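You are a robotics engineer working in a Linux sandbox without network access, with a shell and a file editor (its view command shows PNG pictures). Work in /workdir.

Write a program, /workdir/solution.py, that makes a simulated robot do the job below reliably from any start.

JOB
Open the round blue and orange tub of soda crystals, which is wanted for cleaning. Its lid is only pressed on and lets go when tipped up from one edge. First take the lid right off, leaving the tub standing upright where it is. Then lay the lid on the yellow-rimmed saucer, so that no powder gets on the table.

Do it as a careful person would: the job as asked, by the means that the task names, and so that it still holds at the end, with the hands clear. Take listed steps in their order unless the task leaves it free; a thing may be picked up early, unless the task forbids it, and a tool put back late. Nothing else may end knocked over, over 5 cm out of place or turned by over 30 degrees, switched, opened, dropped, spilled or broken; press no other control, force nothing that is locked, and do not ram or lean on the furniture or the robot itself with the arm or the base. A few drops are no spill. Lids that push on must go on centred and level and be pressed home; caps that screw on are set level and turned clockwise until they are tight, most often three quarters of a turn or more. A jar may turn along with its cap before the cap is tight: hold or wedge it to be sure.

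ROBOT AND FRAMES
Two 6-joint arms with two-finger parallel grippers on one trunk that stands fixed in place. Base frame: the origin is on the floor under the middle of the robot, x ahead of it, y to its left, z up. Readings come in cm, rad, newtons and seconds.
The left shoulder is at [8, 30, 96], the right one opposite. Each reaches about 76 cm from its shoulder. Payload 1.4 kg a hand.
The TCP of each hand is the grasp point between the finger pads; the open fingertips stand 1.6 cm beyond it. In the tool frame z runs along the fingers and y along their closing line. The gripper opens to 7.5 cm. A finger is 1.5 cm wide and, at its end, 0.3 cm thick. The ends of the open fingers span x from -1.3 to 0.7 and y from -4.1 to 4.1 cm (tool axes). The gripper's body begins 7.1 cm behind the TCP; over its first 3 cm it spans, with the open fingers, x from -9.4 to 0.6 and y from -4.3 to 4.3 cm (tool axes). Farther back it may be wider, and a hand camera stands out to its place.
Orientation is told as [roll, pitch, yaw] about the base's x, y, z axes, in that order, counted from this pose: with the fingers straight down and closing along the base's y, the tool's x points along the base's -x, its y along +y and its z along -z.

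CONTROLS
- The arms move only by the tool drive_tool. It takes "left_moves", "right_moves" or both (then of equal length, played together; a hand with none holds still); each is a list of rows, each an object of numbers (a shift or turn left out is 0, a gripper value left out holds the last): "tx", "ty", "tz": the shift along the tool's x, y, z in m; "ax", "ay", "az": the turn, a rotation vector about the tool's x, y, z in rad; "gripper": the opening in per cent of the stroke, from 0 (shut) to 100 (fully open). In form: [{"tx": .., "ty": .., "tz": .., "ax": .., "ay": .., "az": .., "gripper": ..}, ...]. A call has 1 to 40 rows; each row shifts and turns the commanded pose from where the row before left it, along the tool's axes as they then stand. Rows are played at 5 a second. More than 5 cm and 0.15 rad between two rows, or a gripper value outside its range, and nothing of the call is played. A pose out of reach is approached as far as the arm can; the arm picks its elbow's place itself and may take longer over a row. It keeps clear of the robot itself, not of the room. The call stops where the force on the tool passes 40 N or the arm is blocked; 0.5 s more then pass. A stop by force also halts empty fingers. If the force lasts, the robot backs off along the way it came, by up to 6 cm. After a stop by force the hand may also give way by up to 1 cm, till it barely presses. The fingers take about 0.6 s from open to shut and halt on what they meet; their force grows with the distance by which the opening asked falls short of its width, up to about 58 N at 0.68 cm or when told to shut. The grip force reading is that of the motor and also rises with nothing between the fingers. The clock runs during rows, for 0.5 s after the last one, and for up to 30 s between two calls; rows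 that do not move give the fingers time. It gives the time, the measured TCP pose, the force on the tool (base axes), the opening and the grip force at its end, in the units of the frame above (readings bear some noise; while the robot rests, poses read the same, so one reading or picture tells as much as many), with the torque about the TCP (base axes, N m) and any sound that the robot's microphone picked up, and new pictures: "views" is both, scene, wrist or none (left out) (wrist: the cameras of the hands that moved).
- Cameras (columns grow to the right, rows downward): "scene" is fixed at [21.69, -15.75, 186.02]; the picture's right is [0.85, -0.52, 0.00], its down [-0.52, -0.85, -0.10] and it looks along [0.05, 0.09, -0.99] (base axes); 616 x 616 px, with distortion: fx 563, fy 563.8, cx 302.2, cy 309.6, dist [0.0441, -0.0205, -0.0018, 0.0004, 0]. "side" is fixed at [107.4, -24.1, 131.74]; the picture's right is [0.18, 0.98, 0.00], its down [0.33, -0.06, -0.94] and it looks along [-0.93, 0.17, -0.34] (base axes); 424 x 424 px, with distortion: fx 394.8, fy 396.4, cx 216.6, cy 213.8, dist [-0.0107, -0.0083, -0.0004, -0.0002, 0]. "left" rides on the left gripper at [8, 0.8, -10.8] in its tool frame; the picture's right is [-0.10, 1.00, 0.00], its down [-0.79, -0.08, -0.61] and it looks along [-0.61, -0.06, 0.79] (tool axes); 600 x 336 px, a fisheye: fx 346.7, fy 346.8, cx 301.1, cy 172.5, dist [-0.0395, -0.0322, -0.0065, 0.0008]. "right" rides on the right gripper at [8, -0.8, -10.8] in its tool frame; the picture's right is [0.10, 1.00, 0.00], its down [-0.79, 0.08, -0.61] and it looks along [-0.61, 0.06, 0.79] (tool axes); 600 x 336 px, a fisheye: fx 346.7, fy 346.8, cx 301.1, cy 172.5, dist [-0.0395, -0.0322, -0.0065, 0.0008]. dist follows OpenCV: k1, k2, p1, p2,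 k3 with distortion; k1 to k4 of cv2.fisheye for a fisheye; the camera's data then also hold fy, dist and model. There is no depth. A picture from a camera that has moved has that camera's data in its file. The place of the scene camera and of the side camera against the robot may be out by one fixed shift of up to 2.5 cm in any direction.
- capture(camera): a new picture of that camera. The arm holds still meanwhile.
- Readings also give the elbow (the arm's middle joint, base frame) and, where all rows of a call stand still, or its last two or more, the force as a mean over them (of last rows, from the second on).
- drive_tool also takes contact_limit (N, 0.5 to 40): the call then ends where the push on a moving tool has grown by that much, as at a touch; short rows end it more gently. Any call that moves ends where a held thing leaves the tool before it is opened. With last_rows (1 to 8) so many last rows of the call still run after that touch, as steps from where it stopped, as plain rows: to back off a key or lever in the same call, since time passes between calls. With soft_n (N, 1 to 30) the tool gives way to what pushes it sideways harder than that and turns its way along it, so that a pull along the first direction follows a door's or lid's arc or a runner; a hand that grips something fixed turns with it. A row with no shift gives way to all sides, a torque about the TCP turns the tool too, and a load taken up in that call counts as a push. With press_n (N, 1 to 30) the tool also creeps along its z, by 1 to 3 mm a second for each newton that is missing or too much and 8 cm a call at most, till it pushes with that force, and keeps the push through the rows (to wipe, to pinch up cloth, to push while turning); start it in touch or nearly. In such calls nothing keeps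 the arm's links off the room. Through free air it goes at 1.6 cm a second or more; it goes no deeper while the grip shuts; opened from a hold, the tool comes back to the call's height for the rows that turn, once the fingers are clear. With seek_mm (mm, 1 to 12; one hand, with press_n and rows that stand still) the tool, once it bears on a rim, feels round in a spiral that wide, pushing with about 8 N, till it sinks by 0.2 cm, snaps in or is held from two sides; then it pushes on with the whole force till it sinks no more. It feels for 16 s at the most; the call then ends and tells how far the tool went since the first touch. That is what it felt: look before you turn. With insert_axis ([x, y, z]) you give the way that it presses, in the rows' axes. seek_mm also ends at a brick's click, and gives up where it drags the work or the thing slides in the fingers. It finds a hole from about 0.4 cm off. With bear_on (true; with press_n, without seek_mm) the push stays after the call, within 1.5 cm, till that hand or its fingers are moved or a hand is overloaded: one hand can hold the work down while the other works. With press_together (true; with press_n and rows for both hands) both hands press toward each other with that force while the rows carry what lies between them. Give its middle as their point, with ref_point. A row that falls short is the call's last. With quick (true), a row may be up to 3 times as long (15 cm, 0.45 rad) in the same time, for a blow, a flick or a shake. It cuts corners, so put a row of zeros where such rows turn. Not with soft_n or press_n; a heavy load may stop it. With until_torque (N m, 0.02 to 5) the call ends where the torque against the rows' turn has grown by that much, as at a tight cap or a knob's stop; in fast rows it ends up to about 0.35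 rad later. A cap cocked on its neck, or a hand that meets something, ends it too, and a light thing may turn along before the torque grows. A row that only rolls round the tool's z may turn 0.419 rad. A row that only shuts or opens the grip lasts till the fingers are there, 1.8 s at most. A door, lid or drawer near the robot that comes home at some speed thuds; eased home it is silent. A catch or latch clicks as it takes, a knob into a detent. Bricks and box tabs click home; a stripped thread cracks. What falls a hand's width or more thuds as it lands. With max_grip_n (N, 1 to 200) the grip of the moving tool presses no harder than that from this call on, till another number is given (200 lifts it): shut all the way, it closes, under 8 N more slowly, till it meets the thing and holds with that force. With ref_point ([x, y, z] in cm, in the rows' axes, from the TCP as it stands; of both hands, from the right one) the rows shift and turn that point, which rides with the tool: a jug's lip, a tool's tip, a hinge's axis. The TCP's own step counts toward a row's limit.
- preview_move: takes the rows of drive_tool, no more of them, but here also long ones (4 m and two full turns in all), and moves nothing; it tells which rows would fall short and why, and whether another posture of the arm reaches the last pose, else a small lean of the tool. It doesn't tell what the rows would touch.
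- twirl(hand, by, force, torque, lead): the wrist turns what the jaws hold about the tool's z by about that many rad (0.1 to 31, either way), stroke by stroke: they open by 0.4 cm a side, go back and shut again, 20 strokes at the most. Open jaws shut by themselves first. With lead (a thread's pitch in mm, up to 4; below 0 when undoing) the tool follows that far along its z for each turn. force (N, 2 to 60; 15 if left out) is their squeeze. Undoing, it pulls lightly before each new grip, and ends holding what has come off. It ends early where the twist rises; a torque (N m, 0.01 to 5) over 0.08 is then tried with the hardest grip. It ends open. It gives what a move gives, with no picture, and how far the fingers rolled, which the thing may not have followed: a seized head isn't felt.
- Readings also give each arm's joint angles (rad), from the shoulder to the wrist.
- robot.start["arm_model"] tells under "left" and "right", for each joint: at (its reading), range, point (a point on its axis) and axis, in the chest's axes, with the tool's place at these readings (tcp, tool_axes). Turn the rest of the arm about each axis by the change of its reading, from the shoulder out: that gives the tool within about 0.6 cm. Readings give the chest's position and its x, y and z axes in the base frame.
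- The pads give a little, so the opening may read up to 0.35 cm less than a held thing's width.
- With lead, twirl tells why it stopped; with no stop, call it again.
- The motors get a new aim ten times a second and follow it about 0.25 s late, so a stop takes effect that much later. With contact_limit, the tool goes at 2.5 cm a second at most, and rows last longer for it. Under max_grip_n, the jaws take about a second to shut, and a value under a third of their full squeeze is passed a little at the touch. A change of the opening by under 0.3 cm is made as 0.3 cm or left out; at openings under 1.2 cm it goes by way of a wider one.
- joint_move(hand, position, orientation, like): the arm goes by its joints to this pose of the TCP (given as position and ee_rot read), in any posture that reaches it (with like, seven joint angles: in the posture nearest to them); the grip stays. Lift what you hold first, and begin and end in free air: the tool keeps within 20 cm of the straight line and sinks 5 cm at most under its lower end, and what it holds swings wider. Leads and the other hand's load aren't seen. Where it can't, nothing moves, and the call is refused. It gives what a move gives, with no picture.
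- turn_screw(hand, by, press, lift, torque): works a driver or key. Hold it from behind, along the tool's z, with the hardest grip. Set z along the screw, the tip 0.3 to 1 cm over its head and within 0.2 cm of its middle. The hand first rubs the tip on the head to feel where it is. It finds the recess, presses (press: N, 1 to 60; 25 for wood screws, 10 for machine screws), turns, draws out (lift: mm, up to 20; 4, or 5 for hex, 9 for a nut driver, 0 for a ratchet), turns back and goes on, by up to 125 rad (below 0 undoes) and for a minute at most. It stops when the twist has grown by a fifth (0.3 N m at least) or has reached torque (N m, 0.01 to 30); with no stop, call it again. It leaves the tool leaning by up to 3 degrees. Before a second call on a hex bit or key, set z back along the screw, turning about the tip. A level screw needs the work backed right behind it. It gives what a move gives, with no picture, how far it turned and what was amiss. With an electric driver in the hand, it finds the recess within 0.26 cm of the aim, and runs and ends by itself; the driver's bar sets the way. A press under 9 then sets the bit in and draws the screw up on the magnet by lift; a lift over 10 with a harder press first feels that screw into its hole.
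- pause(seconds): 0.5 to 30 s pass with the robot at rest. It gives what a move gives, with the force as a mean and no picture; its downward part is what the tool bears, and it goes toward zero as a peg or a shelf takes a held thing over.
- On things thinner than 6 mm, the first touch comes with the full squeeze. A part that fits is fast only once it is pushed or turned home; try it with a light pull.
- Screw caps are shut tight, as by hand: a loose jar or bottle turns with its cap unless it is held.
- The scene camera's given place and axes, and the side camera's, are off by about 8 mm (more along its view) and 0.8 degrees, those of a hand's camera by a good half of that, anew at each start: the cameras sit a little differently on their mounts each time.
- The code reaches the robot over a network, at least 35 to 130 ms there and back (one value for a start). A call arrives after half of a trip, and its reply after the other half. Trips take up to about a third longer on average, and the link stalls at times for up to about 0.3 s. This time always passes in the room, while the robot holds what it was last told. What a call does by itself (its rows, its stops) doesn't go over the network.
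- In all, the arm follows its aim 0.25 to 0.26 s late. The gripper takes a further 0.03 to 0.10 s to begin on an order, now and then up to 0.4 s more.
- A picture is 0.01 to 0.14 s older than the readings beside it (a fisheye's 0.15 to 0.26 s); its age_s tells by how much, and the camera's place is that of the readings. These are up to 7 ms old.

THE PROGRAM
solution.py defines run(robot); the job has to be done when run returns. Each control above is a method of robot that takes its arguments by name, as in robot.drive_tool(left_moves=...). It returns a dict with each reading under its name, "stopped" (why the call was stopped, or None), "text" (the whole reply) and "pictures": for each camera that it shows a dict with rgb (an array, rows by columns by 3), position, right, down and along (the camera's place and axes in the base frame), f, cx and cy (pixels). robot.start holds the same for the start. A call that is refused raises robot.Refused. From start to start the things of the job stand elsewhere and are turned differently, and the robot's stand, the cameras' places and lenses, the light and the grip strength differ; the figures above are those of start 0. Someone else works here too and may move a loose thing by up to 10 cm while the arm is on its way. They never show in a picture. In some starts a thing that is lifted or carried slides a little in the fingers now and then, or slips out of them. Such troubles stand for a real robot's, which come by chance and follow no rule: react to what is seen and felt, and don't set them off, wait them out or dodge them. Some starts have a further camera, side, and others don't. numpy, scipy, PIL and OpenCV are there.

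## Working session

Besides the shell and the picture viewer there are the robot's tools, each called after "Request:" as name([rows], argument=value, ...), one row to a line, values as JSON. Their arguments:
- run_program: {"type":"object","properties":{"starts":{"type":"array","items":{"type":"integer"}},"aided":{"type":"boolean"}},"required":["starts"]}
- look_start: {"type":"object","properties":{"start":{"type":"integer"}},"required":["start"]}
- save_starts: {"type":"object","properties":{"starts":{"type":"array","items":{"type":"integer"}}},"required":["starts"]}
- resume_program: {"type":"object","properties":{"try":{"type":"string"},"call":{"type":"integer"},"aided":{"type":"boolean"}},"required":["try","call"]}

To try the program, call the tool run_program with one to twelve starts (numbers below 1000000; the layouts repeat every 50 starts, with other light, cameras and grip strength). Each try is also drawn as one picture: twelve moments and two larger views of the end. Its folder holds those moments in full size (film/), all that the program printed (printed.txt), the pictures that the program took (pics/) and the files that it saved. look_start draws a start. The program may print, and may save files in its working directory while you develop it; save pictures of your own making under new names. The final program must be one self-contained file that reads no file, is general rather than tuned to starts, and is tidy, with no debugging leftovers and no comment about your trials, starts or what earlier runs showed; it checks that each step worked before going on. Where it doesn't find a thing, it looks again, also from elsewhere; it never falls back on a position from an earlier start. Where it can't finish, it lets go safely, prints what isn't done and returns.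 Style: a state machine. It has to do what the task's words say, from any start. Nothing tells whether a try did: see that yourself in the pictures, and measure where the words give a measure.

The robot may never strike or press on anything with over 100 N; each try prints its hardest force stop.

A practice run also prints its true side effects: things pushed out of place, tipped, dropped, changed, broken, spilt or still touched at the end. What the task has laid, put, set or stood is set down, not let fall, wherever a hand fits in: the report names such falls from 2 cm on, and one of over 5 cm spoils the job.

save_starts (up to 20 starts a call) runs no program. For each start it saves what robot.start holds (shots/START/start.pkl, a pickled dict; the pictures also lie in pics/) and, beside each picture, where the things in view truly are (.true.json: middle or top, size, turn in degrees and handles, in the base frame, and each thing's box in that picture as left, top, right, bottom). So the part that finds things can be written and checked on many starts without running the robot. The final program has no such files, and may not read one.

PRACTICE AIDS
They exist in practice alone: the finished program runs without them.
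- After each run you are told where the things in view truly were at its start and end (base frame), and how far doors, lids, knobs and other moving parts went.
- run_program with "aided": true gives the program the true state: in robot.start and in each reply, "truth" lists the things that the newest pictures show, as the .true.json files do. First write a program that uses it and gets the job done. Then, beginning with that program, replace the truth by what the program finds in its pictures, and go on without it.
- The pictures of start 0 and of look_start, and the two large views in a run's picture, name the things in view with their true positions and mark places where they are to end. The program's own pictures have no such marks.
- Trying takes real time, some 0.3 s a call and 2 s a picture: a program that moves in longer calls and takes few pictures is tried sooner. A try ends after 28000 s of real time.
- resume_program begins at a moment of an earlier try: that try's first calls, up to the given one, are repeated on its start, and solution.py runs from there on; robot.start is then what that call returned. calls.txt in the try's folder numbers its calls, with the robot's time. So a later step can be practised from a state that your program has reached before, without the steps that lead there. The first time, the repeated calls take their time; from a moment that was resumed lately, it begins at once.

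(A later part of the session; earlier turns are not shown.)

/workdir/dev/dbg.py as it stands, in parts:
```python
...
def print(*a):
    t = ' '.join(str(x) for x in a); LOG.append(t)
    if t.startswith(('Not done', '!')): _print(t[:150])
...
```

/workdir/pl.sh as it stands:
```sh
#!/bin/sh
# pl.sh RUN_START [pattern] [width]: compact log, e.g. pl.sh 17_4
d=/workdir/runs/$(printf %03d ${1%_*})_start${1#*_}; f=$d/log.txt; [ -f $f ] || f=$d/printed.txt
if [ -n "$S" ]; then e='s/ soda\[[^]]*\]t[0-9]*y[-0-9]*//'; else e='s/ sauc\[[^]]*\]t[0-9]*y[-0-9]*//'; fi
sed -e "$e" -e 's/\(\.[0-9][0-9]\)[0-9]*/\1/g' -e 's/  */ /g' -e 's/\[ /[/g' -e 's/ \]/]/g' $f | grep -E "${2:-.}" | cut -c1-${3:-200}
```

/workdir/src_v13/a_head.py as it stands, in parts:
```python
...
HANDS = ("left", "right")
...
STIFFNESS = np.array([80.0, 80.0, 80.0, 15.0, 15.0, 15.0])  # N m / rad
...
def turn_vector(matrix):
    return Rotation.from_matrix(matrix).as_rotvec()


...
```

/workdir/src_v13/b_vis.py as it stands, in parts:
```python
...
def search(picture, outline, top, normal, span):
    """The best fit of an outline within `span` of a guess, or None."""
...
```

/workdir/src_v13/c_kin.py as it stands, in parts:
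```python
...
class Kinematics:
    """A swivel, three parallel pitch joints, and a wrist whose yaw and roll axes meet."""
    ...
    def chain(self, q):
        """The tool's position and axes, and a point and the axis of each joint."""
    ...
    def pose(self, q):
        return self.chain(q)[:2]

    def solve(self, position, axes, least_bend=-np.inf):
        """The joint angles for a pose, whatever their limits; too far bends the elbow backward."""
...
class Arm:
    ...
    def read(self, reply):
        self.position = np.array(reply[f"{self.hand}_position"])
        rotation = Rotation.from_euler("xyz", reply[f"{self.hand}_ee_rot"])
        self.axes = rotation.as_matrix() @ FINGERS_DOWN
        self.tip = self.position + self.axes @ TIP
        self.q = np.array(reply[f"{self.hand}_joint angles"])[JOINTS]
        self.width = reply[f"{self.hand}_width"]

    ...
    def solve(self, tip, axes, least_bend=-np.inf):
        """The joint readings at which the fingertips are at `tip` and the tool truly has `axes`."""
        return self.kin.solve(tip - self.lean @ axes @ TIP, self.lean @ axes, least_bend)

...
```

View /workdir/runs/059_start146/film.png

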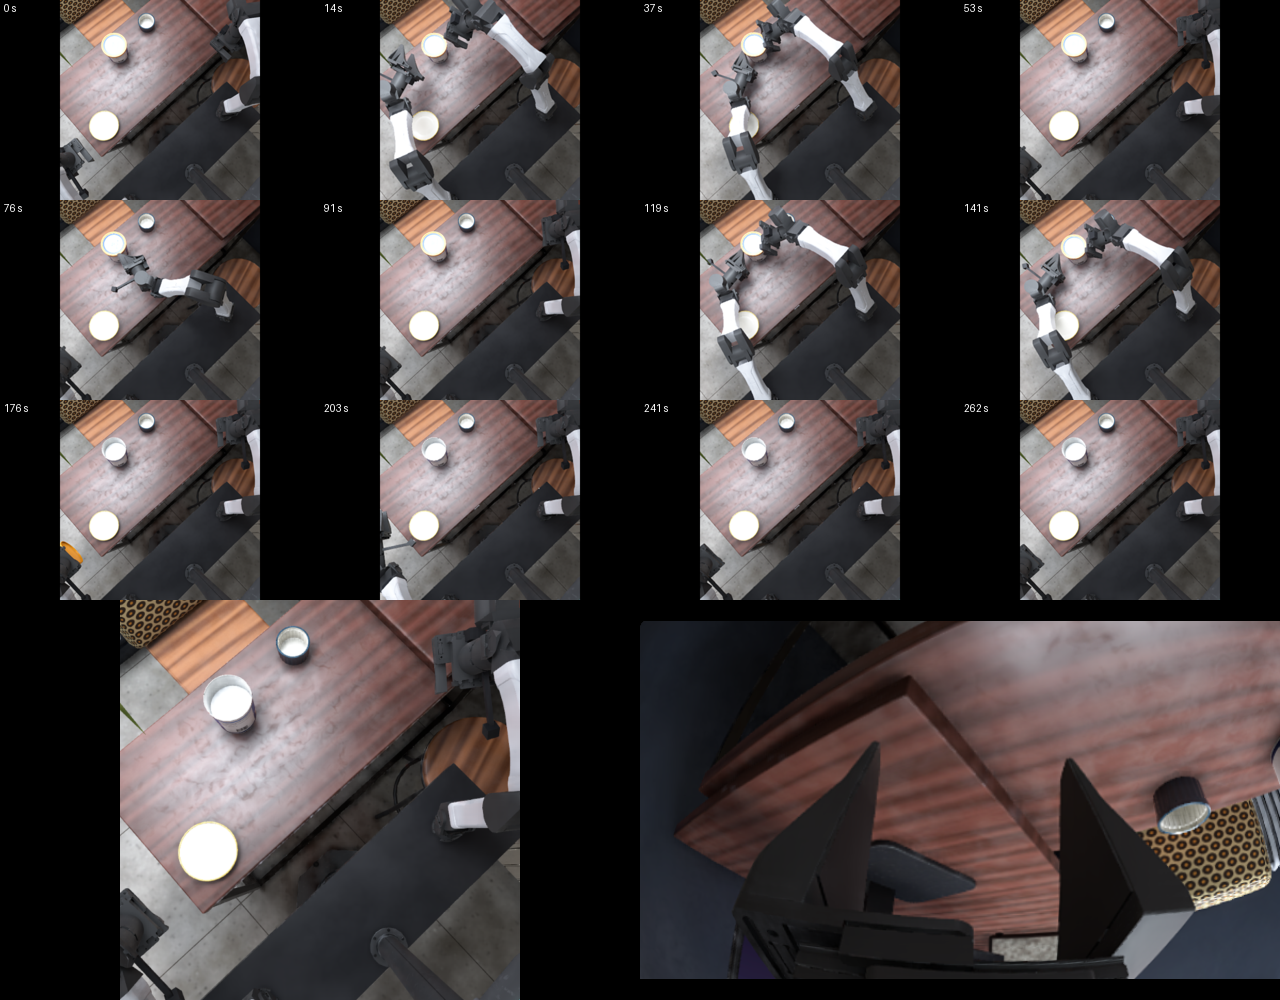

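```bash
cd /workdir; ./pl.sh 59_196 '^[a-z!]|PLAN|SQUEEZE|POPPED|STOP|lid_gap|#[0-9]+ t' 230 | awk '/^(pry|unclamp|recover|free|!)/{p=1} /^(survey|sight|clamp|pinch|ease)/{p=0; print} p||/PLAN|SQUEEZE/' | head -90
```

```text
survey
sight_tub
 PLAN [64.25 -14.21 100.] [40.65 14.64 90.8] left in -90 hd -70 dip -4 s0.98 off[0. 0. 0.] | right in 60 hd 60 dip 36 s0.00 off[0. 0. 0.] [np.float64(0.2), np.float64(0.0)]
 PLAN [64.25 -14.21 100.] [40.65 14.64 90.8] left in -95 hd -65 dip -2 s0.98 off[-2.67 1.93 1.44] | right in 65 hd 65 dip 36 s0.00 off[-0.44 2.75 0.24] [np.float64(0.0), np.float64(0.0)]
clamp
 SQUEEZE 12.0 [(array([-4., -9., 1.]), 0.66), (array([-0., 11., -1.]), 0.64)]
pry
 #24 STOP stopped in row 2 (left hand): the arm was blocked (hand on something outside); the commanded pose is now the measured one []
 #24 t38 | l [62.95 -6.57 98.84] e[0.01 -0. -0.09] w0.87 F[-1 2 0] m0.58 soda[63.3,-12.0,94.0]t0y132 lid[63.3,-12.0,99.2]t0y132
! pry: stopped in row 2 (left hand): the arm was blocked (hand on s
recover
 #25 t40 | l [62.97 -6.5 98.93] e[0.03 0.07 0.] w0.33 F[1 0 -1] m0.58 soda[63.3,-12.0,94.0]t0y132 lid[63.3,-12.0,99.2]t0y132
 #26 t41 | r [61.44 -15.49 95.62] e[0.01 -0.12 -0.04] w7.50 F[0 -1 1] m0.50 soda[63.3,-12.0,94.0]t0y132 lid[63.3,-12.0,99.2]t0y132
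 #27 t42 | r [61.44 -15.76 96.56] e[-0.25 -0.09 -1.01] w7.50 F[-5 0 -4] m0.48 soda[63.3,-12.0,94.0]t0y131 lid[63.3,-12.0,99.2]t0y131
 #28 t44 | l [62.41 -4.79 99.55] e[-0.23 -0.62 -0.35] w0.33 F[5 -4 -1] m0.52 | r [60.5 -17.76 96.73] e[0.29 0.3 -0.65] w7.50 F[10 0 3] m0.45 soda[63.3,-12.0,94.0]t0y132 lid[63.3,-12.0,99.2]t0y132
survey
sight_tub
 PLAN [64.49 -14.21 100.] [40.65 14.64 90.8] left in -110 hd -80 dip -2 s0.98 off[-2.91 1.66 1.69] | right in 50 hd 50 dip 36 s0.00 off[-1.16 2.46 0.54] [np.float64(0.2), np.float64(0.0)]
 PLAN [64.49 -14.21 100.] [40.65 14.64 90.8] left in -110 hd -80 dip -2 s0.98 off[-2.89 1.77 1.06] | right in 50 hd 50 dip 36 s0.00 off[-0.62 2.73 0.17] [np.float64(0.2), np.float64(0.0)]
clamp
ease
 SQUEEZE 6.0 [(array([-1., -7., -1.]), 0.49), (array([4., 7., -3.]), 0.54)]
sight_tub
 PLAN [64.49 -14.21 100.] [40.65 14.64 90.8] left in -110 hd -80 dip -2 s0.98 off[-4.26 2.96 1.48] | right in 50 hd 50 dip 36 s0.00 off[-2.45 3.86 0.77] [np.float64(0.2), np.float64(0.0)]
 PLAN [64.49 -14.21 100.] [40.65 14.64 90.8] left in -110 hd -80 dip -2 s0.98 off[-3.52 2.94 1.09] | right in 50 hd 50 dip 36 s0.00 off[-1.43 3.26 0.14] [np.float64(0.2), np.float64(0.0)]
clamp
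 SQUEEZE 15.75 [(array([-7., -12., -0.]), 0.94), (array([6., 15., -5.]), 0.76)]
pry
 #80 STOP stopped in row 1 (left hand): the arm was blocked (hand on something outside); the commanded pose is now the measured one []
 #80 t113 | l [63.55 -6.3 98.75] e[0. -0.04 0.07] w3.27 F[0 2 0] m0.37 soda[62.5,-11.2,94.0]t0y130 lid[62.5,-11.2,99.2]t0y130
! pry: stopped in row 1 (left hand): the arm was blocked (hand on s
recover
 #81 t114 | l [63.43 -6.31 98.43] e[-0.1 -0.05 -0.24] w0.30 F[-1 1 0] m0.36 soda[62.6,-11.2,94.0]t0y130 lid[62.6,-11.2,99.2]t0y130
 #82 t115 | r [59.5 -14.03 96.19] e[0.04 -0.06 0.1] w7.50 F[1 0 1] m0.65 soda[62.6,-11.2,94.0]t0y130 lid[62.6,-11.2,99.2]t0y130
 #83 t117 | l [63.21 -6.2 98.77] e[-0.34 -0.06 -0.34] w0.30 F[-6 2 1] m0.30 | r [59.64 -14.09 96.23] e[0.15 0.09 -1.] w7.50 F[6 2 0] m0.62 soda[62.5,-11.2,94.0]t0y130 lid[62.5,-11.2,99.2]t0y130
 #84 t118 | l [63.35 -6.29 99.13] e[-0.14 0.23 -1.05] w0.30 F[-1 3 -2] m0.30 | r [59.57 -14.05 96.59] e[0.16 -0.11 -1.48] w7.50 F[1 -1 -3] m0.62 soda[62.6,-11.3,94.0]t0y130 lid[62.6,-11.3,99.2]t0y130
 #85 t120 | l [64.61 -1.81 99.57] e[-0.53 -0.91 0.69] w0.30 F[-7 2 2] m0.19 | r [56.28 -17.48 97.25] e[0.37 0.59 -0.32] w7.50 F[4 1 0] m0.58 soda[62.5,-11.3,94.0]t0y129 lid[62.5,-11.3,99.2]t0y129
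survey
sight_lid
 PLAN [63.54 -13.5 100.] [40.65 14.64 90.8] right in -15 hd -15 dip 2 s1.00 off[-1. 2.92 0.74] [0. 0. 0.]
 PLAN [63.54 -13.5 100.] [40.65 14.64 90.8] right in -15 hd -15 dip 2 s1.00 off[-1.03 1.81 0.74] [0. 0. 0.]
pinch
free
 #102 t150 | r [56.94 -10.06 100.82] e[-0.1 0.08 -1.97] w0.84 F[2 0 -6] m0.40 soda[63.0,-11.3,94.0]t0y129 lid[63.1,-11.3,99.3]t0y129
 #103 t152 | r [56.81 -10.12 101.05] e[-0.04 0.18 -3.] w0.84 F[1 0 -5] m0.40 soda[62.8,-11.4,94.1]t2y129 lid[62.9,-11.4,99.3]t2y129
 #104 t153 | r [56.72 -10.09 101.19] e[0.06 0.07 -3.53] w0.84 F[4 2 -6] m0.40 soda[62.7,-11.5,94.1]t2y129 lid[62.9,-11.4,99.4]t2y129
 #105 t155 | r [56.72 -10.29 101.34] e[-0.02 0.11 -3.96] w0.84 F[1 1 -6] m0.40 soda[62.5,-11.5,94.2]t3y129 lid[62.8,-11.4,99.5]t3y129
 #106 t158 | r [56.93 -10.5 100.57] e[-0.07 0.28 0.45] w0.84 F[-2 0 3] m0.41 soda[63.0,-11.5,94.0]t0y129 lid[63.0,-11.5,99.2]t0y129
! free: the lid does not come off
recover
 #107 t159 | r [56.9 -10.49 100.76] e[-0.1 0.29 0.63] w3.06 F[-2 1 4] m0.41 soda[63.0,-11.5,94.0]t0y129 lid[63.0,-11.5,99.2]t0y129
 #108 t161 | r [54.34 -9.68 100.67] e[0.24 0.1 -0.56] w3.06 F[3 2 -3] m0.41 soda[63.0,-11.5,94.0]t0y129 lid[63.0,-11.5,99.2]t0y129
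survey
sight_tub
 PLAN [64.01 -13.97 100.] [40.65 14.64 90.8] left in -80 hd -60 dip -4 s0.98 off[-3.18 2.64 1.61] | right in 70 hd 70 dip 36 s0.00 off[-1.81 2.1 1.18] [np.float64(0.1), np.float64(0.0)]
 PLAN [64.01 -13.97 100.] [40.65 14.64 90.8] right in 85 hd 55 dip -2 s-0.98 off[-0.5 2.92 0.22] | left in -65 hd -65 dip 32 s0.00 off[-2.48 2.17 1.41] [np.float64(1.0), np.float64(0.0)]
clamp
 SQUEEZE 17.25 [(array([-2., 15., -0.]), 0.79), (array([-3., -15., 3.]), 0.99)]
pry
 #136 t203 | r [62.2 -16.16 99.45] e[3.73 -7.53 0.7] w3.78 F[-3 -15 -1] m0.31 soda[62.9,-11.1,94.0]t0y132 lid[63.0,-11.1,99.3]t0y133
 lid_gap -0.22
 #138 t204 | r [62.2 -16.17 99.65] e[3.73 -7.54 0.89] w4.26 F[-2 -15 0] m0.31 soda[62.9,-11.1,94.0]t0y132 lid[63.0,-11.1,99.3]t0y133
 lid_gap nan
 #140 t206 | r [62.25 -15.97 100.11] e[3.79 -7.35 1.34] w0.93 F[-2 -14 1] m0.31 soda[62.8,-11.0,94.0]t0y131 lid[63.0,-11.3,101.1]t20y133
 POPPED False 17.25
unclamp
 #141 t210 | r [62.53 -17.06 100.1] e[0.38 -0.41 1.26] w0.90 F[1 0 2] m0.31 | l [61.07 -8.36 97.06] e[0. 0.38 -0.39] w7.50 F[-12 7 -4] m0.06 soda[62.8,-11.0,94.0]t0y132 lid[63.0,-11.4,100.9]t19y132
 #142 t211 | r [62.59 -17.17 100.02] e[0.01 -0.09 2.21] w0.90 F[-4 0 3] m0.33 | l [61.16 -8.22 97.32] e[-0.04 0.08 -1.23] w7.50 F[4 -2 2] m0.07 soda[62.8,-11.1,94.0]t0y131 lid[62.9,-11.5,100.9]t19y134
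 #143 t212 | r [62.66 -17.05 99.95] e[0.2 -0.1 3.29] w0.90 F[-2 -1 5] m0.32 | l [60.96 -8.29 97.52] e[0.08 0.3 -1.54] w7.50 F[8 -4 2] m0.11 soda[62.8,-11.1,94.0]t0y131 lid[63.0,-11.5,100.9]t19y134
 #144 t213 | r [62.67 -17.14 99.92] e[0.42 -0.05 3.48] w0.90 F[2 0 4] m0.32 soda[62.8,-11.1,94.0]t0y131 lid[63.0,-11.5,100.9]t19y134
 #145 t214 | r [62.65 -17.03 99.94] e[0.38 -0.13 3.47] w0.90 F[1 0 4] m0.32 soda[62.8,-11.1,94.0]t0y131 lid[63.0,-11.5,100.9]t19y134
 #146 t216 | r [61.89 -19.71 99.5] e[0.5 0.3 1.24] w0.90 F[6 0 0] m0.32 | l [59.63 -5.86 97.72] e[-0.09 -0.14 -0.91] w7.50 F[7 -4 1] m0.42 soda[62.8,-11.2,94.0]t0y130 lid[62.3,-13.9,100.4]t19y133
! unclamp: the lid does not let go
recover
 #147 t218 | r [61.89 -19.73 99.5] e[0.5 0.28 1.24] w0.90 F[6 1 0] m0.32 soda[62.8,-11.2,94.0]t0y130 lid[62.3,-13.9,100.3]t19y133
 #148 t218 | l [59.63 -5.85 97.72] e[-0.09 -0.13 -0.91] w7.50 F[7 -4 3] m0.42 soda[62.8,-11.2,94.0]t0y130 lid[62.3,-13.9,100.3]t19y133
 #149 t220 | r [61.95 -19.93 99.37] e[0. 0.11 1.6] w0.90 F[-4 1 3] m0.32 soda[62.8,-11.2,94.0]t0y130 lid[62.3,-14.1,100.3]t19y133
 #150 t221 | r [61.96 -19.62 99.2] e[0.33 -0.25 2.44] w0.90 F[-3 0 3] m0.30 soda[62.8,-11.2,94.0]t0y130 lid[62.4,-14.1,100.1]t19y133
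 #151 t223 | r [62.03 -19.82 99.33] e[0.46 0.02 1.24] w0.90 F[2 0 -1] m0.31 soda[62.8,-11.2,94.0]t0y130 lid[62.4,-14.1,100.1]t19y133
 #152 t224 | r [61.96 -19.71 99.26] e[0.44 -0.15 2.17] w0.90 F[5 0 1] m0.30 soda[62.8,-11.2,94.0]t0y130 lid[62.4,-14.1,100.1]t19y133
 #153 t225 | r [61.96 -19.57 99.36] e[0.44 -0.38 1.19] w0.90 F[3 -1 -1] m0.31 | l [60.04 -6.28 98.14] e[0.13 0.17 0.72] w7.50 F[-11 5 -3] m0.36 soda[62.8,-11.2,94.0]t0y130 lid[62.5,-14.1,100.1]t19y132
survey
sight_tub
 PLAN [57.5 20.26 100.] [37.29 -32.31 90.8] right in 100 hd 80 dip -7 s-0.99 off[0. 0. 0.74] | left in -50 hd -50 dip 36 s0.00 off[0. 0. 1.6] [np.float64(0.2), np.float64(0.0)]
! sight_tub: the tub and its lid are not where they were
recover
 #161 t250 | r [57.64 7.15 112.48] e[-0.05 -0.3 0.35] w1.23 F[-3 -1 0] m0.38 soda[62.8,-11.2,94.0]t0y130 lid[38.1,-41.3,1.6]t169y113
 #162 t252 | l [47.41 30.12 110.61] e[-0.23 -0.16 0.03] w7.50 F[-4 -2 -2] m0.22 soda[62.8,-11.2,94.0]t0y130 lid[38.1,-41.3,1.6]t169y113
survey
sight_tub
```

```bash
cd /workdir; ./pl.sh 59_94 '^[a-z!]|PLAN|SQUEEZE|POPPED|STOP|lid_gap|#[0-9]+ t' 200 | awk '/^(pinch)/{p=1} /^(carry)/{p=0} p' | head -60
```

```text
pinch
 #41 t65 | r [45.61 -23.36 100.04] e[-0.25 -0.12 -0.16] w3.02 F[0 -2 -1] m0.35 soda[51.4,-18.8,94.0]t0y-118 lid[51.4,-18.8,99.3]t0y-118
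 #42 t66 | r [46.32 -22.68 99.86] e[-0.23 -0.07 -0.11] w3.02 F[-2 0 0] m0.37 soda[51.4,-18.8,94.0]t0y-118 lid[51.4,-18.8,99.3]t0y-118
 #43 t67 | r [46.32 -22.89 100.11] e[0.08 -0. -0.4] w3.02 F[2 0 -2] m0.37 soda[51.4,-18.8,94.0]t0y-118 lid[51.4,-18.8,99.3]t0y-118
 #44 t68 | r [47.09 -22.24 100.12] e[-0.31 -0.22 0.26] w3.02 F[-4 -2 2] m0.38 soda[51.5,-18.7,94.0]t0y-118 lid[51.5,-18.7,99.3]t0y-118
 #45 t70 | r [47.21 -22.26 99.98] e[-0.19 -0.23 0.13] w0.89 F[-3 -1 1] m0.37 soda[51.6,-18.6,94.0]t0y-118 lid[51.7,-18.6,99.7]t5y-118
free
 #47 t73 | r [47.13 -22.29 101.19] e[-0.06 -0.06 -0.63] w0.89 F[0 0 -3] m0.43 soda[51.6,-18.6,94.0]t0y-118 lid[51.6,-18.5,100.8]t5y-118
 lid_gap 1.31
draw
 #49 STOP stopped in row 5 (right hand): the held thing left the tool; the commanded pose is now the measured one []
 #49 t74 | r [47.12 -22.27 103.7] e[-0.01 -0.02 -0.01] w0.00 F[-1 0 0] m0.44 soda[51.6,-18.6,94.0]t0y-118 lid[53.1,-17.4,99.6]t7y-117
! draw: stopped in row 5 (right hand): the held thing left the tool;
recover
 #50 t76 | r [47.12 -22.3 103.68] e[-0.01 -0.05 -0.03] w3.00 F[1 -1 -1] m0.44 soda[51.6,-18.6,94.0]t0y-118 lid[53.1,-17.4,99.6]t7y-117
 #51 t78 | r [47.11 -22.39 100.05] e[0.13 -0.09 0.33] w3.00 F[0 0 2] m0.38 soda[51.6,-18.6,94.0]t0y-118 lid[53.1,-17.4,99.6]t7y-117
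 #52 t80 | r [42.63 -25.42 100.19] e[0.18 0.02 -0.26] w3.00 F[3 0 -2] m0.31 soda[51.6,-18.6,94.0]t0y-118 lid[53.1,-17.4,99.6]t7y-117
survey
 #53 t85 | l [33.9 29.84 106.74] e[0.12 -0.09 -0.26] w0.38 F[-1 -1 -2] m0.19 | r [28.55 -46.21 106.9] e[0.11 0.21 -0.09] w3.00 F[0 2 -2] m0.19 soda[51.6,-18.6,94.0]t0y-118 lid[53.1,-17.4,99.6]t7y-117
sight_lid
 PLAN [52.79 -18.32 100.19] [41.22 8.72 90.99] left in -82 hd -82 dip 2 s-1.00 off[-1.55 0.51 1.81] [1.89 1.18 0.2]
 #57 t92 | l [47.25 -5.45 113.85] e[0.01 0.17 0.43] w7.51 F[1 0 1] m0.30 soda[51.6,-18.6,94.0]t0y-118 lid[53.1,-17.4,99.6]t7y-117
 PLAN [52.79 -18.32 100.19] [41.22 8.72 90.99] left in -82 hd -82 dip 2 s-1.00 off[-1.34 0.74 0.53] [1.89 1.18 0.2]
 #59 t94 | l [47.37 -5.37 112.94] e[-0.08 0.02 0.8] w3.02 F[0 0 1] m0.29 soda[51.6,-18.6,94.0]t0y-118 lid[53.1,-17.4,99.6]t7y-117
 #61 t97 | l [50.43 -9.39 99.9] e[-0.18 0.28 0.41] w3.02 F[-5 2 1] m0.33 soda[51.6,-18.6,94.0]t0y-118 lid[53.1,-17.4,99.6]t7y-117
pinch
 #63 t98 | l [50.32 -10.06 100.38] e[-0.05 0.21 -1.13] w3.02 F[-1 0 -2] m0.34 soda[51.6,-18.6,94.0]t0y-118 lid[53.1,-17.4,99.6]t7y-117
 #65 t100 | l [50.65 -11.09 101.06] e[-0.12 0.19 0.74] w3.02 F[2 0 0] m0.35 soda[51.6,-18.6,94.0]t0y-118 lid[53.1,-17.4,99.6]t7y-117
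 #66 t101 | l [50.71 -10.89 100.4] e[0.07 -0.08 1.03] w3.02 F[1 0 3] m0.35 soda[51.6,-18.6,94.0]t0y-118 lid[53.1,-17.4,99.6]t7y-117
 #67 t103 | l [50.6 -11.05 100.61] e[0.11 0.09 -0.74] w3.02 F[2 -1 -2] m0.35 soda[51.6,-18.6,94.0]t0y-118 lid[53.1,-17.4,99.6]t7y-117
 #68 t105 | l [50.91 -12.93 100.84] e[-0.05 0.28 0.6] w3.02 F[-5 3 2] m0.37 soda[51.6,-18.6,94.0]t0y-118 lid[52.9,-17.7,99.6]t7y-120
 #69 t107 | l [50.99 -13.07 101.24] e[0.03 0.14 0.99] w0.86 F[1 0 2] m0.38 soda[51.6,-18.6,94.0]t0y-118 lid[52.9,-17.8,99.8]t1y-120
free
 #71 t110 | l [51.15 -13.03 102.21] e[0.15 0.06 -1.09] w0.86 F[2 0 -3] m0.38 soda[51.6,-18.6,94.0]t0y-118 lid[53.0,-17.8,100.6]t2y-120
 #72 t111 | l [51.04 -12.85 102.93] e[0.3 -0.12 -0.81] w0.86 F[6 -3 -1] m0.37 soda[51.6,-18.6,94.0]t0y-118 lid[52.8,-17.7,101.3]t2y-120
draw
 #73 t113 | l [51. -13.08 104.61] e[0.21 0.12 -1.49] w0.86 F[0 1 -2] m0.38 soda[51.6,-18.6,94.0]t0y-118 lid[52.8,-17.8,102.9]t2y-120
 #74 t114 | l [48.77 -11.48 104.92] e[0.23 -0.31 -0.93] w0.86 F[6 -4 0] m0.37 soda[51.6,-18.6,94.0]t0y-118 lid[50.4,-16.5,103.3]t2y-120
 #75 t117 | l [48.53 -11.44 101.67] e[-0.03 -0.01 0.71] w0.86 F[4 -2 2] m0.37 soda[51.6,-18.6,94.0]t0y-118 lid[50.2,-16.4,100.2]t2y-120
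 #76 t118 | l [48.53 -11.44 101.43] e[-0.03 -0.01 0.49] w2.97 F[-1 1 0] m0.37 soda[51.6,-18.6,94.0]t0y-118 lid[50.2,-16.3,99.6]t5y-120
regrip
 #77 t120 | l [48.8 -11.38 101.04] e[-0.19 -0.06 0.31] w2.97 F[-3 1 2] m0.37 soda[51.6,-18.6,94.0]t0y-118 lid[50.2,-16.3,99.6]t8y-120
 #78 t121 | l [48.94 -13.26 100.93] e[-0.07 0.25 0.52] w2.97 F[-4 3 2] m0.39 soda[51.6,-18.6,94.0]t0y-118 lid[50.2,-16.3,99.6]t8y-120
 #79 t123 | l [49.08 -13.31 101.47] e[0.07 0.2 1.04] w0.81 F[-2 1 1] m0.39 soda[51.7,-18.7,94.0]t0y-118 lid[50.3,-16.4,100.0]t2y-121
lift
 #80 t126 | l [49.08 -13.25 107.61] e[0.17 0.07 -1.27] w0.78 F[0 0 -1] m0.39 soda[51.7,-18.7,94.0]t0y-118 lid[50.2,-16.3,105.8]t5y-121
```

```bash
cd /workdir; cat > dev/t82.py <<'EOF'
# pry table over runs: layout, attempt, geometry, result
import glob,re,sys,collections,numpy as np,pickle,os
rows=[]
for d in sorted(glob.glob('/workdir/runs/0*')):
    r=int(os.path.basename(d)[:3])
    if r<int(sys.argv[1]) or not os.path.exists(d+'/log.txt'): continue
    s=int(d.split('start')[1]); L=open(d+'/log.txt').read().split('\n')
    plan=None;k=0
    for i,l in enumerate(L):
        m=re.search(r'PLAN .* (left|right) in (-?\d+) hd (-?\d+) dip (-?\d+) s(\S+) off.*\| (left|right) in (-?\d+) hd (-?\d+) dip (\d+)',l)
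        if m: plan=m.groups()
        m=re.search(r'SQUEEZE (\S+) .*?\), ([\d.]+)\)',l)
        if m: sq=float(m.group(1)); st=float(m.group(2))
        if l=='pry':
            j=i+1
            while j<len(L) and (L[j].startswith((' ','!'))): j+=1
            blk='\n'.join(L[i:j]); k+=1
            stop='STOP' in blk
            lz=[float(x) for x in re.findall(r'lid\[[^,]*,[^,]*,([\d.]+)\]',blk)]
            gaps=re.findall(r'lid_gap (\S+)',blk)
            rows.append(dict(run=r,start=s,lay=s%50,k=k,plan=plan,sq=sq,st=st,stop=stop,pop='POPPED True' in blk,lz=max(lz) if lz else 0,lend=lz[-1] if lz else 0,gaps=[round(float(g),2) for g in gaps]))
pickle.dump(rows,open('/workdir/dev/t82.pkl','wb'))
by=collections.defaultdict(list)
for r in rows: by[r['lay']].append(r)
for lay in sorted(by):
    print(lay,' '.join(f"{'' if r['k']>1 else '|'}{r['plan'][0][0]}{int(r['plan'][2])-int(r['plan'][1])}Q{r['sq']:.0f}{'S' if r['stop'] else '+' if r['pop'] else '-'}" for r in by[lay]))
EOF
python3 dev/t82.py 45
```

```text
0 |l30Q4+ |l36Q4- l36Q6- l36Q9+ |l30Q4- l30Q6- l30Q9- l30Q12+ |l30Q12+ |l30Q12- l30Q16+
1 |l20Q12+ |l20Q12+
2 |l20Q10S |l20Q11S l20Q8S l20Q9S |l20Q11S l20Q10S |l20Q12S l20Q11S l20Q10S l20Q10S |l20Q12S |l20Q10+ |l20Q12+ |l20Q12S l20Q12+ |l20Q10S l20Q10+ |l20Q12S
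3 |l30Q6+ |l30Q3- l30Q7- l30Q10- |l20Q12+ |l30Q7- l30Q10+ |l20Q10+ |l20Q10+ |l20Q10+
4 |l-30Q4+ |l30Q4- l30Q6- l30Q9+ |l30Q4- l30Q6+ |l30Q12+ |l30Q12+ |l30Q12+ |l30Q12+ |l30Q12+
5 |l20Q12+ |l20Q12+ |l20Q12+ |l20Q12+
6 |r-20Q12+ |r-20Q12+ |r-30Q12+ |r-30Q12+
7 |l30Q12+ |l30Q12+
8 |l30Q4- l30Q6- l30Q9- l30Q12+ |l30Q4- l30Q6+ |l20Q4+ |l30Q12+ |l30Q12+
9 |l20Q12+ |l20Q12+ |l20Q12+
10 |l20Q12+ |l20Q12+ |l20Q12+
11 |l30Q12+ |l30Q12+
12 |l30Q12- l30Q16+ |l30Q12- l30Q16+ |l30Q12+ |l30Q12+
13 |l30Q12+ |l30Q12- l30Q16+
14 |l20Q12+ |l30Q12+ |l30Q12+
15 |l30Q12- l30Q16+ |l30Q12+ |l30Q12+
16 |l20Q12+ |l20Q12+ l20Q16+ |l20Q12+
17 |l30Q12+ |l30Q12+ |l30Q12+
18 |l30Q12+ |l30Q12+
19 |l30Q12+ |l30Q12+ |l30Q12+ |l30Q12+
20 |l30Q12+ |l30Q12+ |l30Q12- l30Q16- l30Q20+
21 |l30Q10+ |l30Q11+ |l30Q11+ |l30Q11+ l30Q13+ |l30Q11+
22 |l30Q12+ |l30Q12+ |l30Q12+
23 |l30Q12+ |l30Q12+
24 |l30Q4- l30Q6- l30Q9- l30Q12+ |l30Q4- l30Q6- l30Q9+ |l30Q4+ |l30Q12+ |l30Q12+
25 |l30Q12+ |l30Q12+ |l30Q12- l30Q16+
26 |l20Q12+ |l20Q12+
27 |l30Q12+ |l20Q12+
28 |l30Q12- l30Q16+ |l30Q12+ |l30Q12+ |l30Q12+
29 |l20Q12+ |l20Q12+ |l20Q12+
30 |l30Q12+ |l30Q12+ |l30Q12+
31 |l20Q12+ |l20Q12+
32 |l30Q12+ |l30Q12+
33 |l30Q12- l30Q16+ |l30Q12+ |l30Q12+ |l30Q12+ |l30Q12+
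34 |l30Q12- l30Q16+
35 |l30Q12+
44 |l20Q12+
46 |l30Q12S l30Q15S |l30Q12S l30Q16S r-30Q17- |l30Q12+ |l30Q12+
```

```bash
cd /workdir; cat > dev/t83.py <<'EOF'
exec(open('/workdir/dev/dv.py').read())
import re
st=pickle.load(open('/workdir/shots/0/start.pkl','rb')) if os.path.exists('/workdir/shots/0/start.pkl') else None
K={h:Kinematics(st,h) for h in HANDS}
R=[]
for d in sorted(glob.glob('/workdir/runs/0*')):
    r=int(os.path.basename(d)[:3])
    if r<45 or not os.path.exists(d+'/joints.pkl'): continue
    s=int(d.split('start')[1]); L=open(d+'/log.txt').read().split('\n'); J=pickle.load(open(d+'/joints.pkl','rb'))
    state={};cur=None;stop=set()
    for l in L:
        if l and not l.startswith((' ','!')): cur=l
        m=re.match(r'  #(\d+) (STOP)?',l)
        if m:
            state[int(m.group(1))]=cur
            if m.group(2) and 'blocked' in l: stop.add(int(m.group(1)))
    for j in J:
        if state.get(j['n']) not in('pry','clamp'): continue
        S=j['n'] in stop
        aim=(j['path'][-1] if len(j['path']) else j['aim0']) if S else j['aim']; q=j['q0'] if S else j['q']
        k=K[j['hand']]; pa,Ra=k.pose(aim); p,Rq=k.pose(q)
        e=p-pa
        if np.linalg.norm(e)<5 and not S: continue
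        position,_,points,axes=k.chain(q); lev=np.cross(axes,position-points)
        f=100*np.linalg.solve(lev.T@(lev/STIFFNESS[:,None]),-e)
        R.append(dict(id=f'{r}_{s}#{j["n"]}',lay=s%50,hand=j['hand'],S=S,e=e,lag=np.linalg.norm(e),rot=np.linalg.norm(turn_vector(Ra@Rq.T)),dq=aim-q,f=f,q=q,aim=aim,F=np.array(j['F']),state=state[j['n']]))
pickle.dump(R,open('/workdir/dev/t83.pkl','wb'))
def show(r): print(r['id'],r['hand'][0],'STOP' if r['S'] else '    ','lag %.1f'%r['lag'],r['e'].round(1),'rot %.2f'%r['rot'],r['dq'].round(3),'f %.0f'%np.linalg.norm(r['f']),'q',r['q'].round(2))
np.set_printoptions(precision=3)
for r in R:
    if r['S']: show(r)
print('--- non-stop, largest lag')
seen=collections=set()
for r in sorted([r for r in R if not r['S']],key=lambda r:-r['lag']):
    key=r['id'].split('#')[0]
    if key in seen: continue
    seen.add(key); show(r)
    if len(seen)>14: break
print('--- layout 46')
for r in R:
    if r['lay']==46 and not r['S'] and r['state']=='pry': show(r)
EOF
python3 dev/t83.py
```

```text
46_2#24 l STOP lag 6.4 [ 4.2  4.2 -2.4] rot 0.14 [ 0.063 -0.019 -0.012 -0.021 -0.067 -0.001] f 23 q [ 0.61  1.32  0.7  -0.62  1.04 -1.4 ]
46_52#28 l STOP lag 7.3 [ 4.7  4.8 -2.7] rot 0.16 [ 0.071 -0.021 -0.027  0.003 -0.082 -0.   ] f 21 q [ 0.61  1.32  0.72 -0.64  1.05 -1.4 ]
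46_52#58 l STOP lag 6.0 [ 3.7  3.7 -2.9] rot 0.13 [ 0.055 -0.026 -0.013 -0.019 -0.061 -0.001] f 22 q [ 0.61  1.35  0.66 -0.59  1.05 -1.4 ]
46_52#97 l STOP lag 5.2 [ 3.6  3.6 -1.2] rot 0.12 [ 0.053 -0.006  0.005 -0.045 -0.059 -0.002] f 26 q [ 0.61  1.35  0.64 -0.53  1.03 -1.39]
48_102#56 l STOP lag 8.2 [ 5.4  5.3 -3.1] rot 0.18 [ 0.081 -0.026 -0.02  -0.015 -0.086  0.002] f 22 q [ 0.58  1.33  0.71 -0.63  0.94 -1.4 ]
48_102#88 l STOP lag 6.8 [ 4.5  4.5 -2.4] rot 0.15 [ 0.066 -0.014 -0.035  0.006 -0.083  0.005] f 12 q [ 0.57  1.35  0.66 -0.63  0.92 -1.4 ]
48_2#50 l STOP lag 8.6 [ 5.9  5.6 -2.9] rot 0.17 [ 0.091 -0.043  0.012 -0.024 -0.075 -0.002] f 18 q [ 0.56  1.45  0.47 -0.53  0.81 -1.38]
48_2#77 l STOP lag 8.2 [ 5.4  5.2 -3.5] rot 0.18 [ 0.083 -0.025 -0.018 -0.039 -0.075 -0.004] f 23 q [ 0.58  1.32  0.73 -0.64  0.93 -1.39]
48_2#105 l STOP lag 7.8 [ 5.   4.8 -3.6] rot 0.16 [ 0.077 -0.029 -0.02  -0.029 -0.068 -0.002] f 19 q [ 0.58  1.33  0.69 -0.62  0.93 -1.4 ]
48_2#132 l STOP lag 7.4 [ 4.9  5.  -2.4] rot 0.16 [ 0.077 -0.016 -0.024 -0.008 -0.072  0.002] f 15 q [ 0.58  1.36  0.63 -0.6   0.93 -1.4 ]
48_52#59 l STOP lag 8.1 [5.5 5.7 1.6] rot 0.18 [ 0.087  0.033 -0.028  0.015 -0.088  0.012] f 15 q [ 0.55  1.4   0.53 -0.52  0.81 -1.39]
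49_2#49 l STOP lag 8.4 [ 5.8  5.5 -2.6] rot 0.18 [ 0.09  -0.025 -0.008 -0.024 -0.077 -0.001] f 17 q [ 0.56  1.42  0.52 -0.55  0.81 -1.38]
49_52#28 l STOP lag 6.7 [ 4.4  4.5 -2.2] rot 0.15 [ 0.067 -0.009 -0.029 -0.008 -0.071 -0.003] f 16 q [ 0.61  1.31  0.72 -0.63  1.05 -1.41]
54_502#57 l STOP lag 8.3 [ 5.3  4.8 -4.2] rot 0.18 [ 0.079 -0.04  -0.007 -0.049 -0.071  0.002] f 25 q [ 0.58  1.28  0.77 -0.65  0.92 -1.39]
59_146#27 l STOP lag 8.3 [ 5.1  6.  -2.5] rot 0.23 [ 0.087 -0.014 -0.024 -0.033 -0.128  0.004] f 17 q [ 0.47  0.89  1.53 -0.98  0.93 -1.35]
59_146#109 l STOP lag 9.8 [ 6.8  7.1 -0.2] rot 0.24 [ 0.12  -0.004 -0.001 -0.008 -0.125  0.01 ] f 17 q [ 0.38  1.02  1.3  -0.88  0.56 -1.31]
59_196#24 l STOP lag 8.5 [ 4.4  5.2 -5.1] rot 0.22 [ 0.077 -0.041 -0.035 -0.048 -0.106 -0.003] f 17 q [ 0.46  0.89  1.55 -0.97  0.89 -1.35]
59_196#80 l STOP lag 9.8 [ 6.9  7.  -0.2] rot 0.25 [ 0.119 -0.009  0.004 -0.001 -0.135  0.011] f 18 q [ 0.38  0.99  1.34 -0.88  0.55 -1.33]
--- non-stop, largest lag
54_520#91 l      lag 11.2 [7.9 7.3 3. ] rot 0.34 [ 0.123  0.02  -0.012  0.086 -0.195  0.015] f 23 q [ 0.58  0.84  1.77 -1.25  0.96 -1.41]
59_196#134 l      lag 10.4 [ 6.   8.  -2.8] rot 0.30 [ 0.11  -0.01   0.006 -0.097 -0.187  0.008] f 14 q [ 0.51  1.06  0.53  0.59  1.06 -0.35]
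48_71#96 l      lag 10.3 [ 5.7  7.7 -3.6] rot 0.25 [ 0.102 -0.021 -0.034 -0.026 -0.132 -0.002] f 31 q [ 0.38  1.25  0.83 -0.56  0.83 -1.41]
59_146#107 l      lag 9.8 [ 6.8  7.1 -0.2] rot 0.24 [ 0.12  -0.004 -0.001 -0.008 -0.125  0.01 ] f 17 q [ 0.38  1.02  1.3  -0.88  0.56 -1.31]
47_215#54 l      lag 9.8 [ 7.3  5.9 -2.8] rot 0.28 [ 0.117 -0.024 -0.02  -0.045 -0.144  0.002] f 19 q [ 0.54  0.79  1.77 -1.11  0.72 -1.38]
47_212#53 l      lag 9.5 [ 6.8  5.6 -3.5] rot 0.27 [ 0.106 -0.021 -0.028 -0.056 -0.142  0.001] f 19 q [ 0.63  0.78  1.82 -1.1   0.89 -1.32]
51_262#52 l      lag 9.4 [ 6.8  5.8 -3. ] rot 0.26 [ 0.108 -0.02  -0.036 -0.023 -0.145  0.002] f 16 q [ 0.63  0.76  1.83 -1.11  0.9  -1.31]
49_71#45 l      lag 9.1 [ 5.2  7.  -2.6] rot 0.22 [ 0.096 -0.014 -0.025 -0.029 -0.111  0.003] f 19 q [ 0.34  1.29  0.76 -0.53  0.7  -1.4 ]
54_513#48 l      lag 9.0 [ 6.4  5.8 -2.6] rot 0.27 [ 0.105 -0.021 -0.023 -0.036 -0.156  0.006] f 18 q [ 0.51  0.72  1.92 -1.17  0.78 -1.38]
53_375#49 l      lag 8.9 [ 4.5  7.  -3.3] rot 0.27 [ 0.091 -0.022 -0.04  -0.018 -0.163  0.004] f 15 q [ 0.49  0.79  1.89 -1.25  1.21 -1.47]
46_21#28 l      lag 8.9 [ 5.   6.5 -3.5] rot 0.21 [ 0.087 -0.038  0.018 -0.073 -0.103 -0.005] f 32 q [ 0.37  1.31  0.69 -0.44  0.81 -1.4 ]
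54_506#43 r      lag 8.8 [ 5.  -6.7 -2.8] rot 0.23 [ 0.087 -0.015 -0.029 -0.023 -0.134 -0.004] f 23 q [ 0.46  1.1   1.26 -0.91  1.01 -1.44]
48_103#52 l      lag 8.8 [ 5.4  5.9 -3.7] rot 0.20 [ 0.087 -0.029 -0.01  -0.054 -0.087 -0.002] f 28 q [ 0.51  1.42  0.53 -0.44  0.86 -1.33]
50_278#48 l      lag 8.8 [ 7.1  4.4 -2.7] rot 0.28 [ 0.108 -0.031 -0.018 -0.04  -0.159  0.008] f 18 q [ 0.57  0.67  2.   -1.2   0.59 -1.36]
48_21#45 l      lag 8.8 [ 5.   6.7 -2.7] rot 0.21 [ 0.091 -0.022 -0.012 -0.035 -0.105  0.006] f 19 q [ 0.35  1.31  0.72 -0.5   0.7  -1.4 ]
--- layout 46
59_146#25 l      lag 8.3 [ 5.1  6.  -2.5] rot 0.23 [ 0.087 -0.014 -0.024 -0.033 -0.128  0.004] f 17 q [ 0.47  0.89  1.53 -0.98  0.93 -1.35]
59_196#136 r      lag 8.5 [ 3.7 -7.6  0.8] rot 0.28 [ 0.104 -0.002 -0.003  0.037 -0.168  0.016] f 17 q [ 0.04  0.67  2.   -1.22  0.66 -1.35]
59_196#138 r      lag 8.5 [ 3.8 -7.6  0.9] rot 0.28 [ 0.104 -0.001 -0.003  0.038 -0.17   0.016] f 17 q [ 0.04  0.67  2.   -1.22  0.66 -1.35]
59_196#140 r      lag 8.5 [ 3.8 -7.4  1.4] rot 0.28 [ 0.101  0.001  0.004  0.045 -0.17   0.02 ] f 18 q [ 0.04  0.66  1.99 -1.23  0.66 -1.36]
59_46#25 l      lag 7.9 [ 4.8  5.8 -2.4] rot 0.21 [ 0.086 -0.014 -0.027 -0.024 -0.113  0.003] f 13 q [ 0.46  0.9   1.54 -0.99  0.91 -1.35]
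59_46#27 l      lag 7.9 [ 4.8  5.8 -2.4] rot 0.21 [ 0.084 -0.014 -0.027 -0.024 -0.12   0.006] f 14 q [ 0.47  0.9   1.54 -0.99  0.92 -1.35]
59_46#29 l      lag 7.4 [4.8 5.7 0.2] rot 0.20 [ 0.082  0.013 -0.01  -0.013 -0.122  0.006] f 14 q [ 0.47  0.9   1.54 -0.96  0.92 -1.35]
59_96#25 l      lag 6.5 [ 4.   4.9 -1.3] rot 0.13 [ 0.089 -0.019 -0.011  0.008 -0.039 -0.005] f 10 q [ 0.32  1.32  0.82 -0.84  0.68  1.8 ]
59_96#27 l      lag 6.5 [ 4.1  4.8 -1.5] rot 0.13 [ 0.088 -0.018 -0.013 -0.001 -0.041 -0.   ] f 10 q [ 0.33  1.32  0.82 -0.83  0.68  1.79]
59_96#29 l      lag 6.2 [4.  4.7 0.3] rot 0.13 [ 0.086  0.004 -0.001 -0.004 -0.045 -0.001] f 10 q [ 0.33  1.33  0.82 -0.8   0.68  1.78]
```

```bash
cd /workdir; cat > dev/t84.py <<'EOF'
import glob,re,os,collections,numpy as np
W=collections.defaultdict(list)
for d in sorted(glob.glob('/workdir/runs/0*')):
    r=int(os.path.basename(d)[:3])
    if r<45 or not os.path.exists(d+'/log.txt'): continue
    cur=None;k=0
    for l in open(d+'/log.txt'):
        l=l.rstrip()
        if l and not l.startswith((' ','!')): cur=l;k=0
        if re.match(r'  #\d+ t',l):
            k+=1
            for w in re.findall(r' w([\d.]+) ',l):
                w=float(w)
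                if w<2 and (cur in('lift','carry','line_up','lay','free') or cur in('unclamp','recover') and k==1): W[cur].append((w,os.path.basename(d)))
for k,v in W.items():
    a=np.array([x[0] for x in v]); print(k,len(a),np.percentile(a,[0,1,5,50,95,99,100]))
print(sorted(W['unclamp'])[-8:]); print(sorted(W['recover'])[-12:]); print(sorted(W['lay'])[:5],sorted(W['line_up'])[:5],sorted(W['carry'])[:5])
EOF
python3 dev/t84.py; cat dev/f_inj.py
```

```text
unclamp 156 [0.29 0.3  0.31 0.4  0.49 0.5  0.9 ]
free 241 [0.8  0.83 0.84 0.86 0.89 0.9  0.9 ]
lift 133 [0.69  0.7   0.71  0.75  0.822 0.91  0.91 ]
carry 545 [0.7  0.7  0.71 0.75 0.84 0.9  0.91]
line_up 186 [0.7    0.7    0.7025 0.75   0.8675 0.9015 0.91  ]
lay 113 [0.7    0.7    0.71   0.74   0.848  0.8688 0.89  ]
recover 29 [0.3    0.3028 0.318  0.39   0.884  1.1376 1.23  ]
[(0.49, '051_start132'), (0.49, '052_start356'), (0.49, '052_start409'), (0.49, '054_start513'), (0.5, '045_start4'), (0.5, '050_start79'), (0.5, '053_start430'), (0.9, '059_start196')]
[(0.41, '049_start2'), (0.42, '059_start196'), (0.43, '050_start184'), (0.44, '046_start2'), (0.44, '046_start53'), (0.44, '048_start2'), (0.44, '049_start52'), (0.48, '054_start502'), (0.48, '059_start196'), (0.86, '059_start146'), (0.9, '059_start196'), (1.23, '059_start196')]
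[(0.7, '049_start2'), (0.7, '051_start279'), (0.7, '052_start310'), (0.7, '052_start322'), (0.7, '053_start262')] [(0.7, '049_start2'), (0.7, '049_start2'), (0.7, '051_start279'), (0.7, '051_start279'), (0.7, '052_start310')] [(0.7, '051_start279'), (0.7, '051_start279'), (0.7, '051_start279'), (0.7, '051_start279'), (0.7, '051_start279')]

import os, re
_m = re.search(r'start(\d+)', os.getcwd()); VARIANT, LAY = divmod(int(_m[1]), 50); VARIANT %= 10
SUM.append(f'var{VARIANT}')
DIR = heading(LAY * 2.4)
COUNT = {}
def _after(name, nth, fn):
    g = getattr(Job, name)
    def h(s, *a, **k):
        v = g(s, *a, **k); COUNT[name] = COUNT.get(name, 0) + 1
        if COUNT[name] == nth: print('   INJECT', name, DIR); fn(s)
        return v
    setattr(Job, name, h)
def _tub(s): s.layout.tub = s.layout.tub + 9.5 * DIR
def _sau(s): s.layout.saucer = s.layout.saucer + 9.5 * DIR
def _late(s): s.saucer = s.saucer + 8 * DIR; s.layout.saucer = s.layout.saucer + 8 * DIR
if VARIANT == 0: _after('survey', 1, _tub)
if VARIANT == 1: _after('survey', 2, _sau)
if VARIANT == 2: _after('survey', 2, _tub)
if VARIANT == 3:
    _mv = Job.move_to
    def move_to(s, gap, **k):
        if 'widths' in k and not COUNT:
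            COUNT['x'] = 1; print('   INJECT descent', DIR)
            for a in s.arms.both: a.offset = a.offset + 4.5 * DIR
        return _mv(s, gap, **k)
    Job.move_to = move_to
if VARIANT == 4: _after('carry', 1, _late)
if VARIANT == 5:
    _loc = Arm.locate
    def locate(s, p, outline, *a):
        if outline is saucer_outline:
            COUNT['s'] = COUNT.get('s', 0) + 1
            if COUNT['s'] <= 2: return None
        return _loc(s, p, outline, *a)
    Arm.locate = locate
def _drop(s, tip):
    way = s.ways[0]; arm = way.arm
    s.arms.drive({arm: arm.straight(tip, way.axes)}, pace=0.7)
    s.arms.grip(arm, 2.6); s.arms.drive({arm: arm.straight(arm.tip - 3.5 * way.ahead * (VARIANT == 8), way.axes)}, pace=3.5); s.arms.grip(arm, 0.0)
    print('   INJECT drop'); raise Setback('injected slip')
def _instead(name, fn):
    g = getattr(Job, name)
    def h(s):
        COUNT[name] = COUNT.get(name, 0) + 1
        return fn(s) if COUNT[name] == 1 else g(s)
    setattr(Job, name, h)
if VARIANT == 6: _instead('draw', lambda s: _drop(s, s.seat + 3.0 * UP))
if VARIANT == 7:
    def _d7(s):
        way = s.ways[0]; s.arms.drive({way.arm: way.arm.straight(s.seat + 3.6 * UP, way.axes)}, pace=0.7)
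        _drop(s, s.seat + 3.6 * UP - 1.8 * way.ahead)
    _instead('draw', _d7)
if VARIANT == 8:
    def _d8(s):
        way = s.ways[0]; way.arm.holds_lid = s.lid_off = True
        _drop(s, s.seat + 3.0 * UP + 1.5 * way.ahead)
    _instead('lift', _d8)
```

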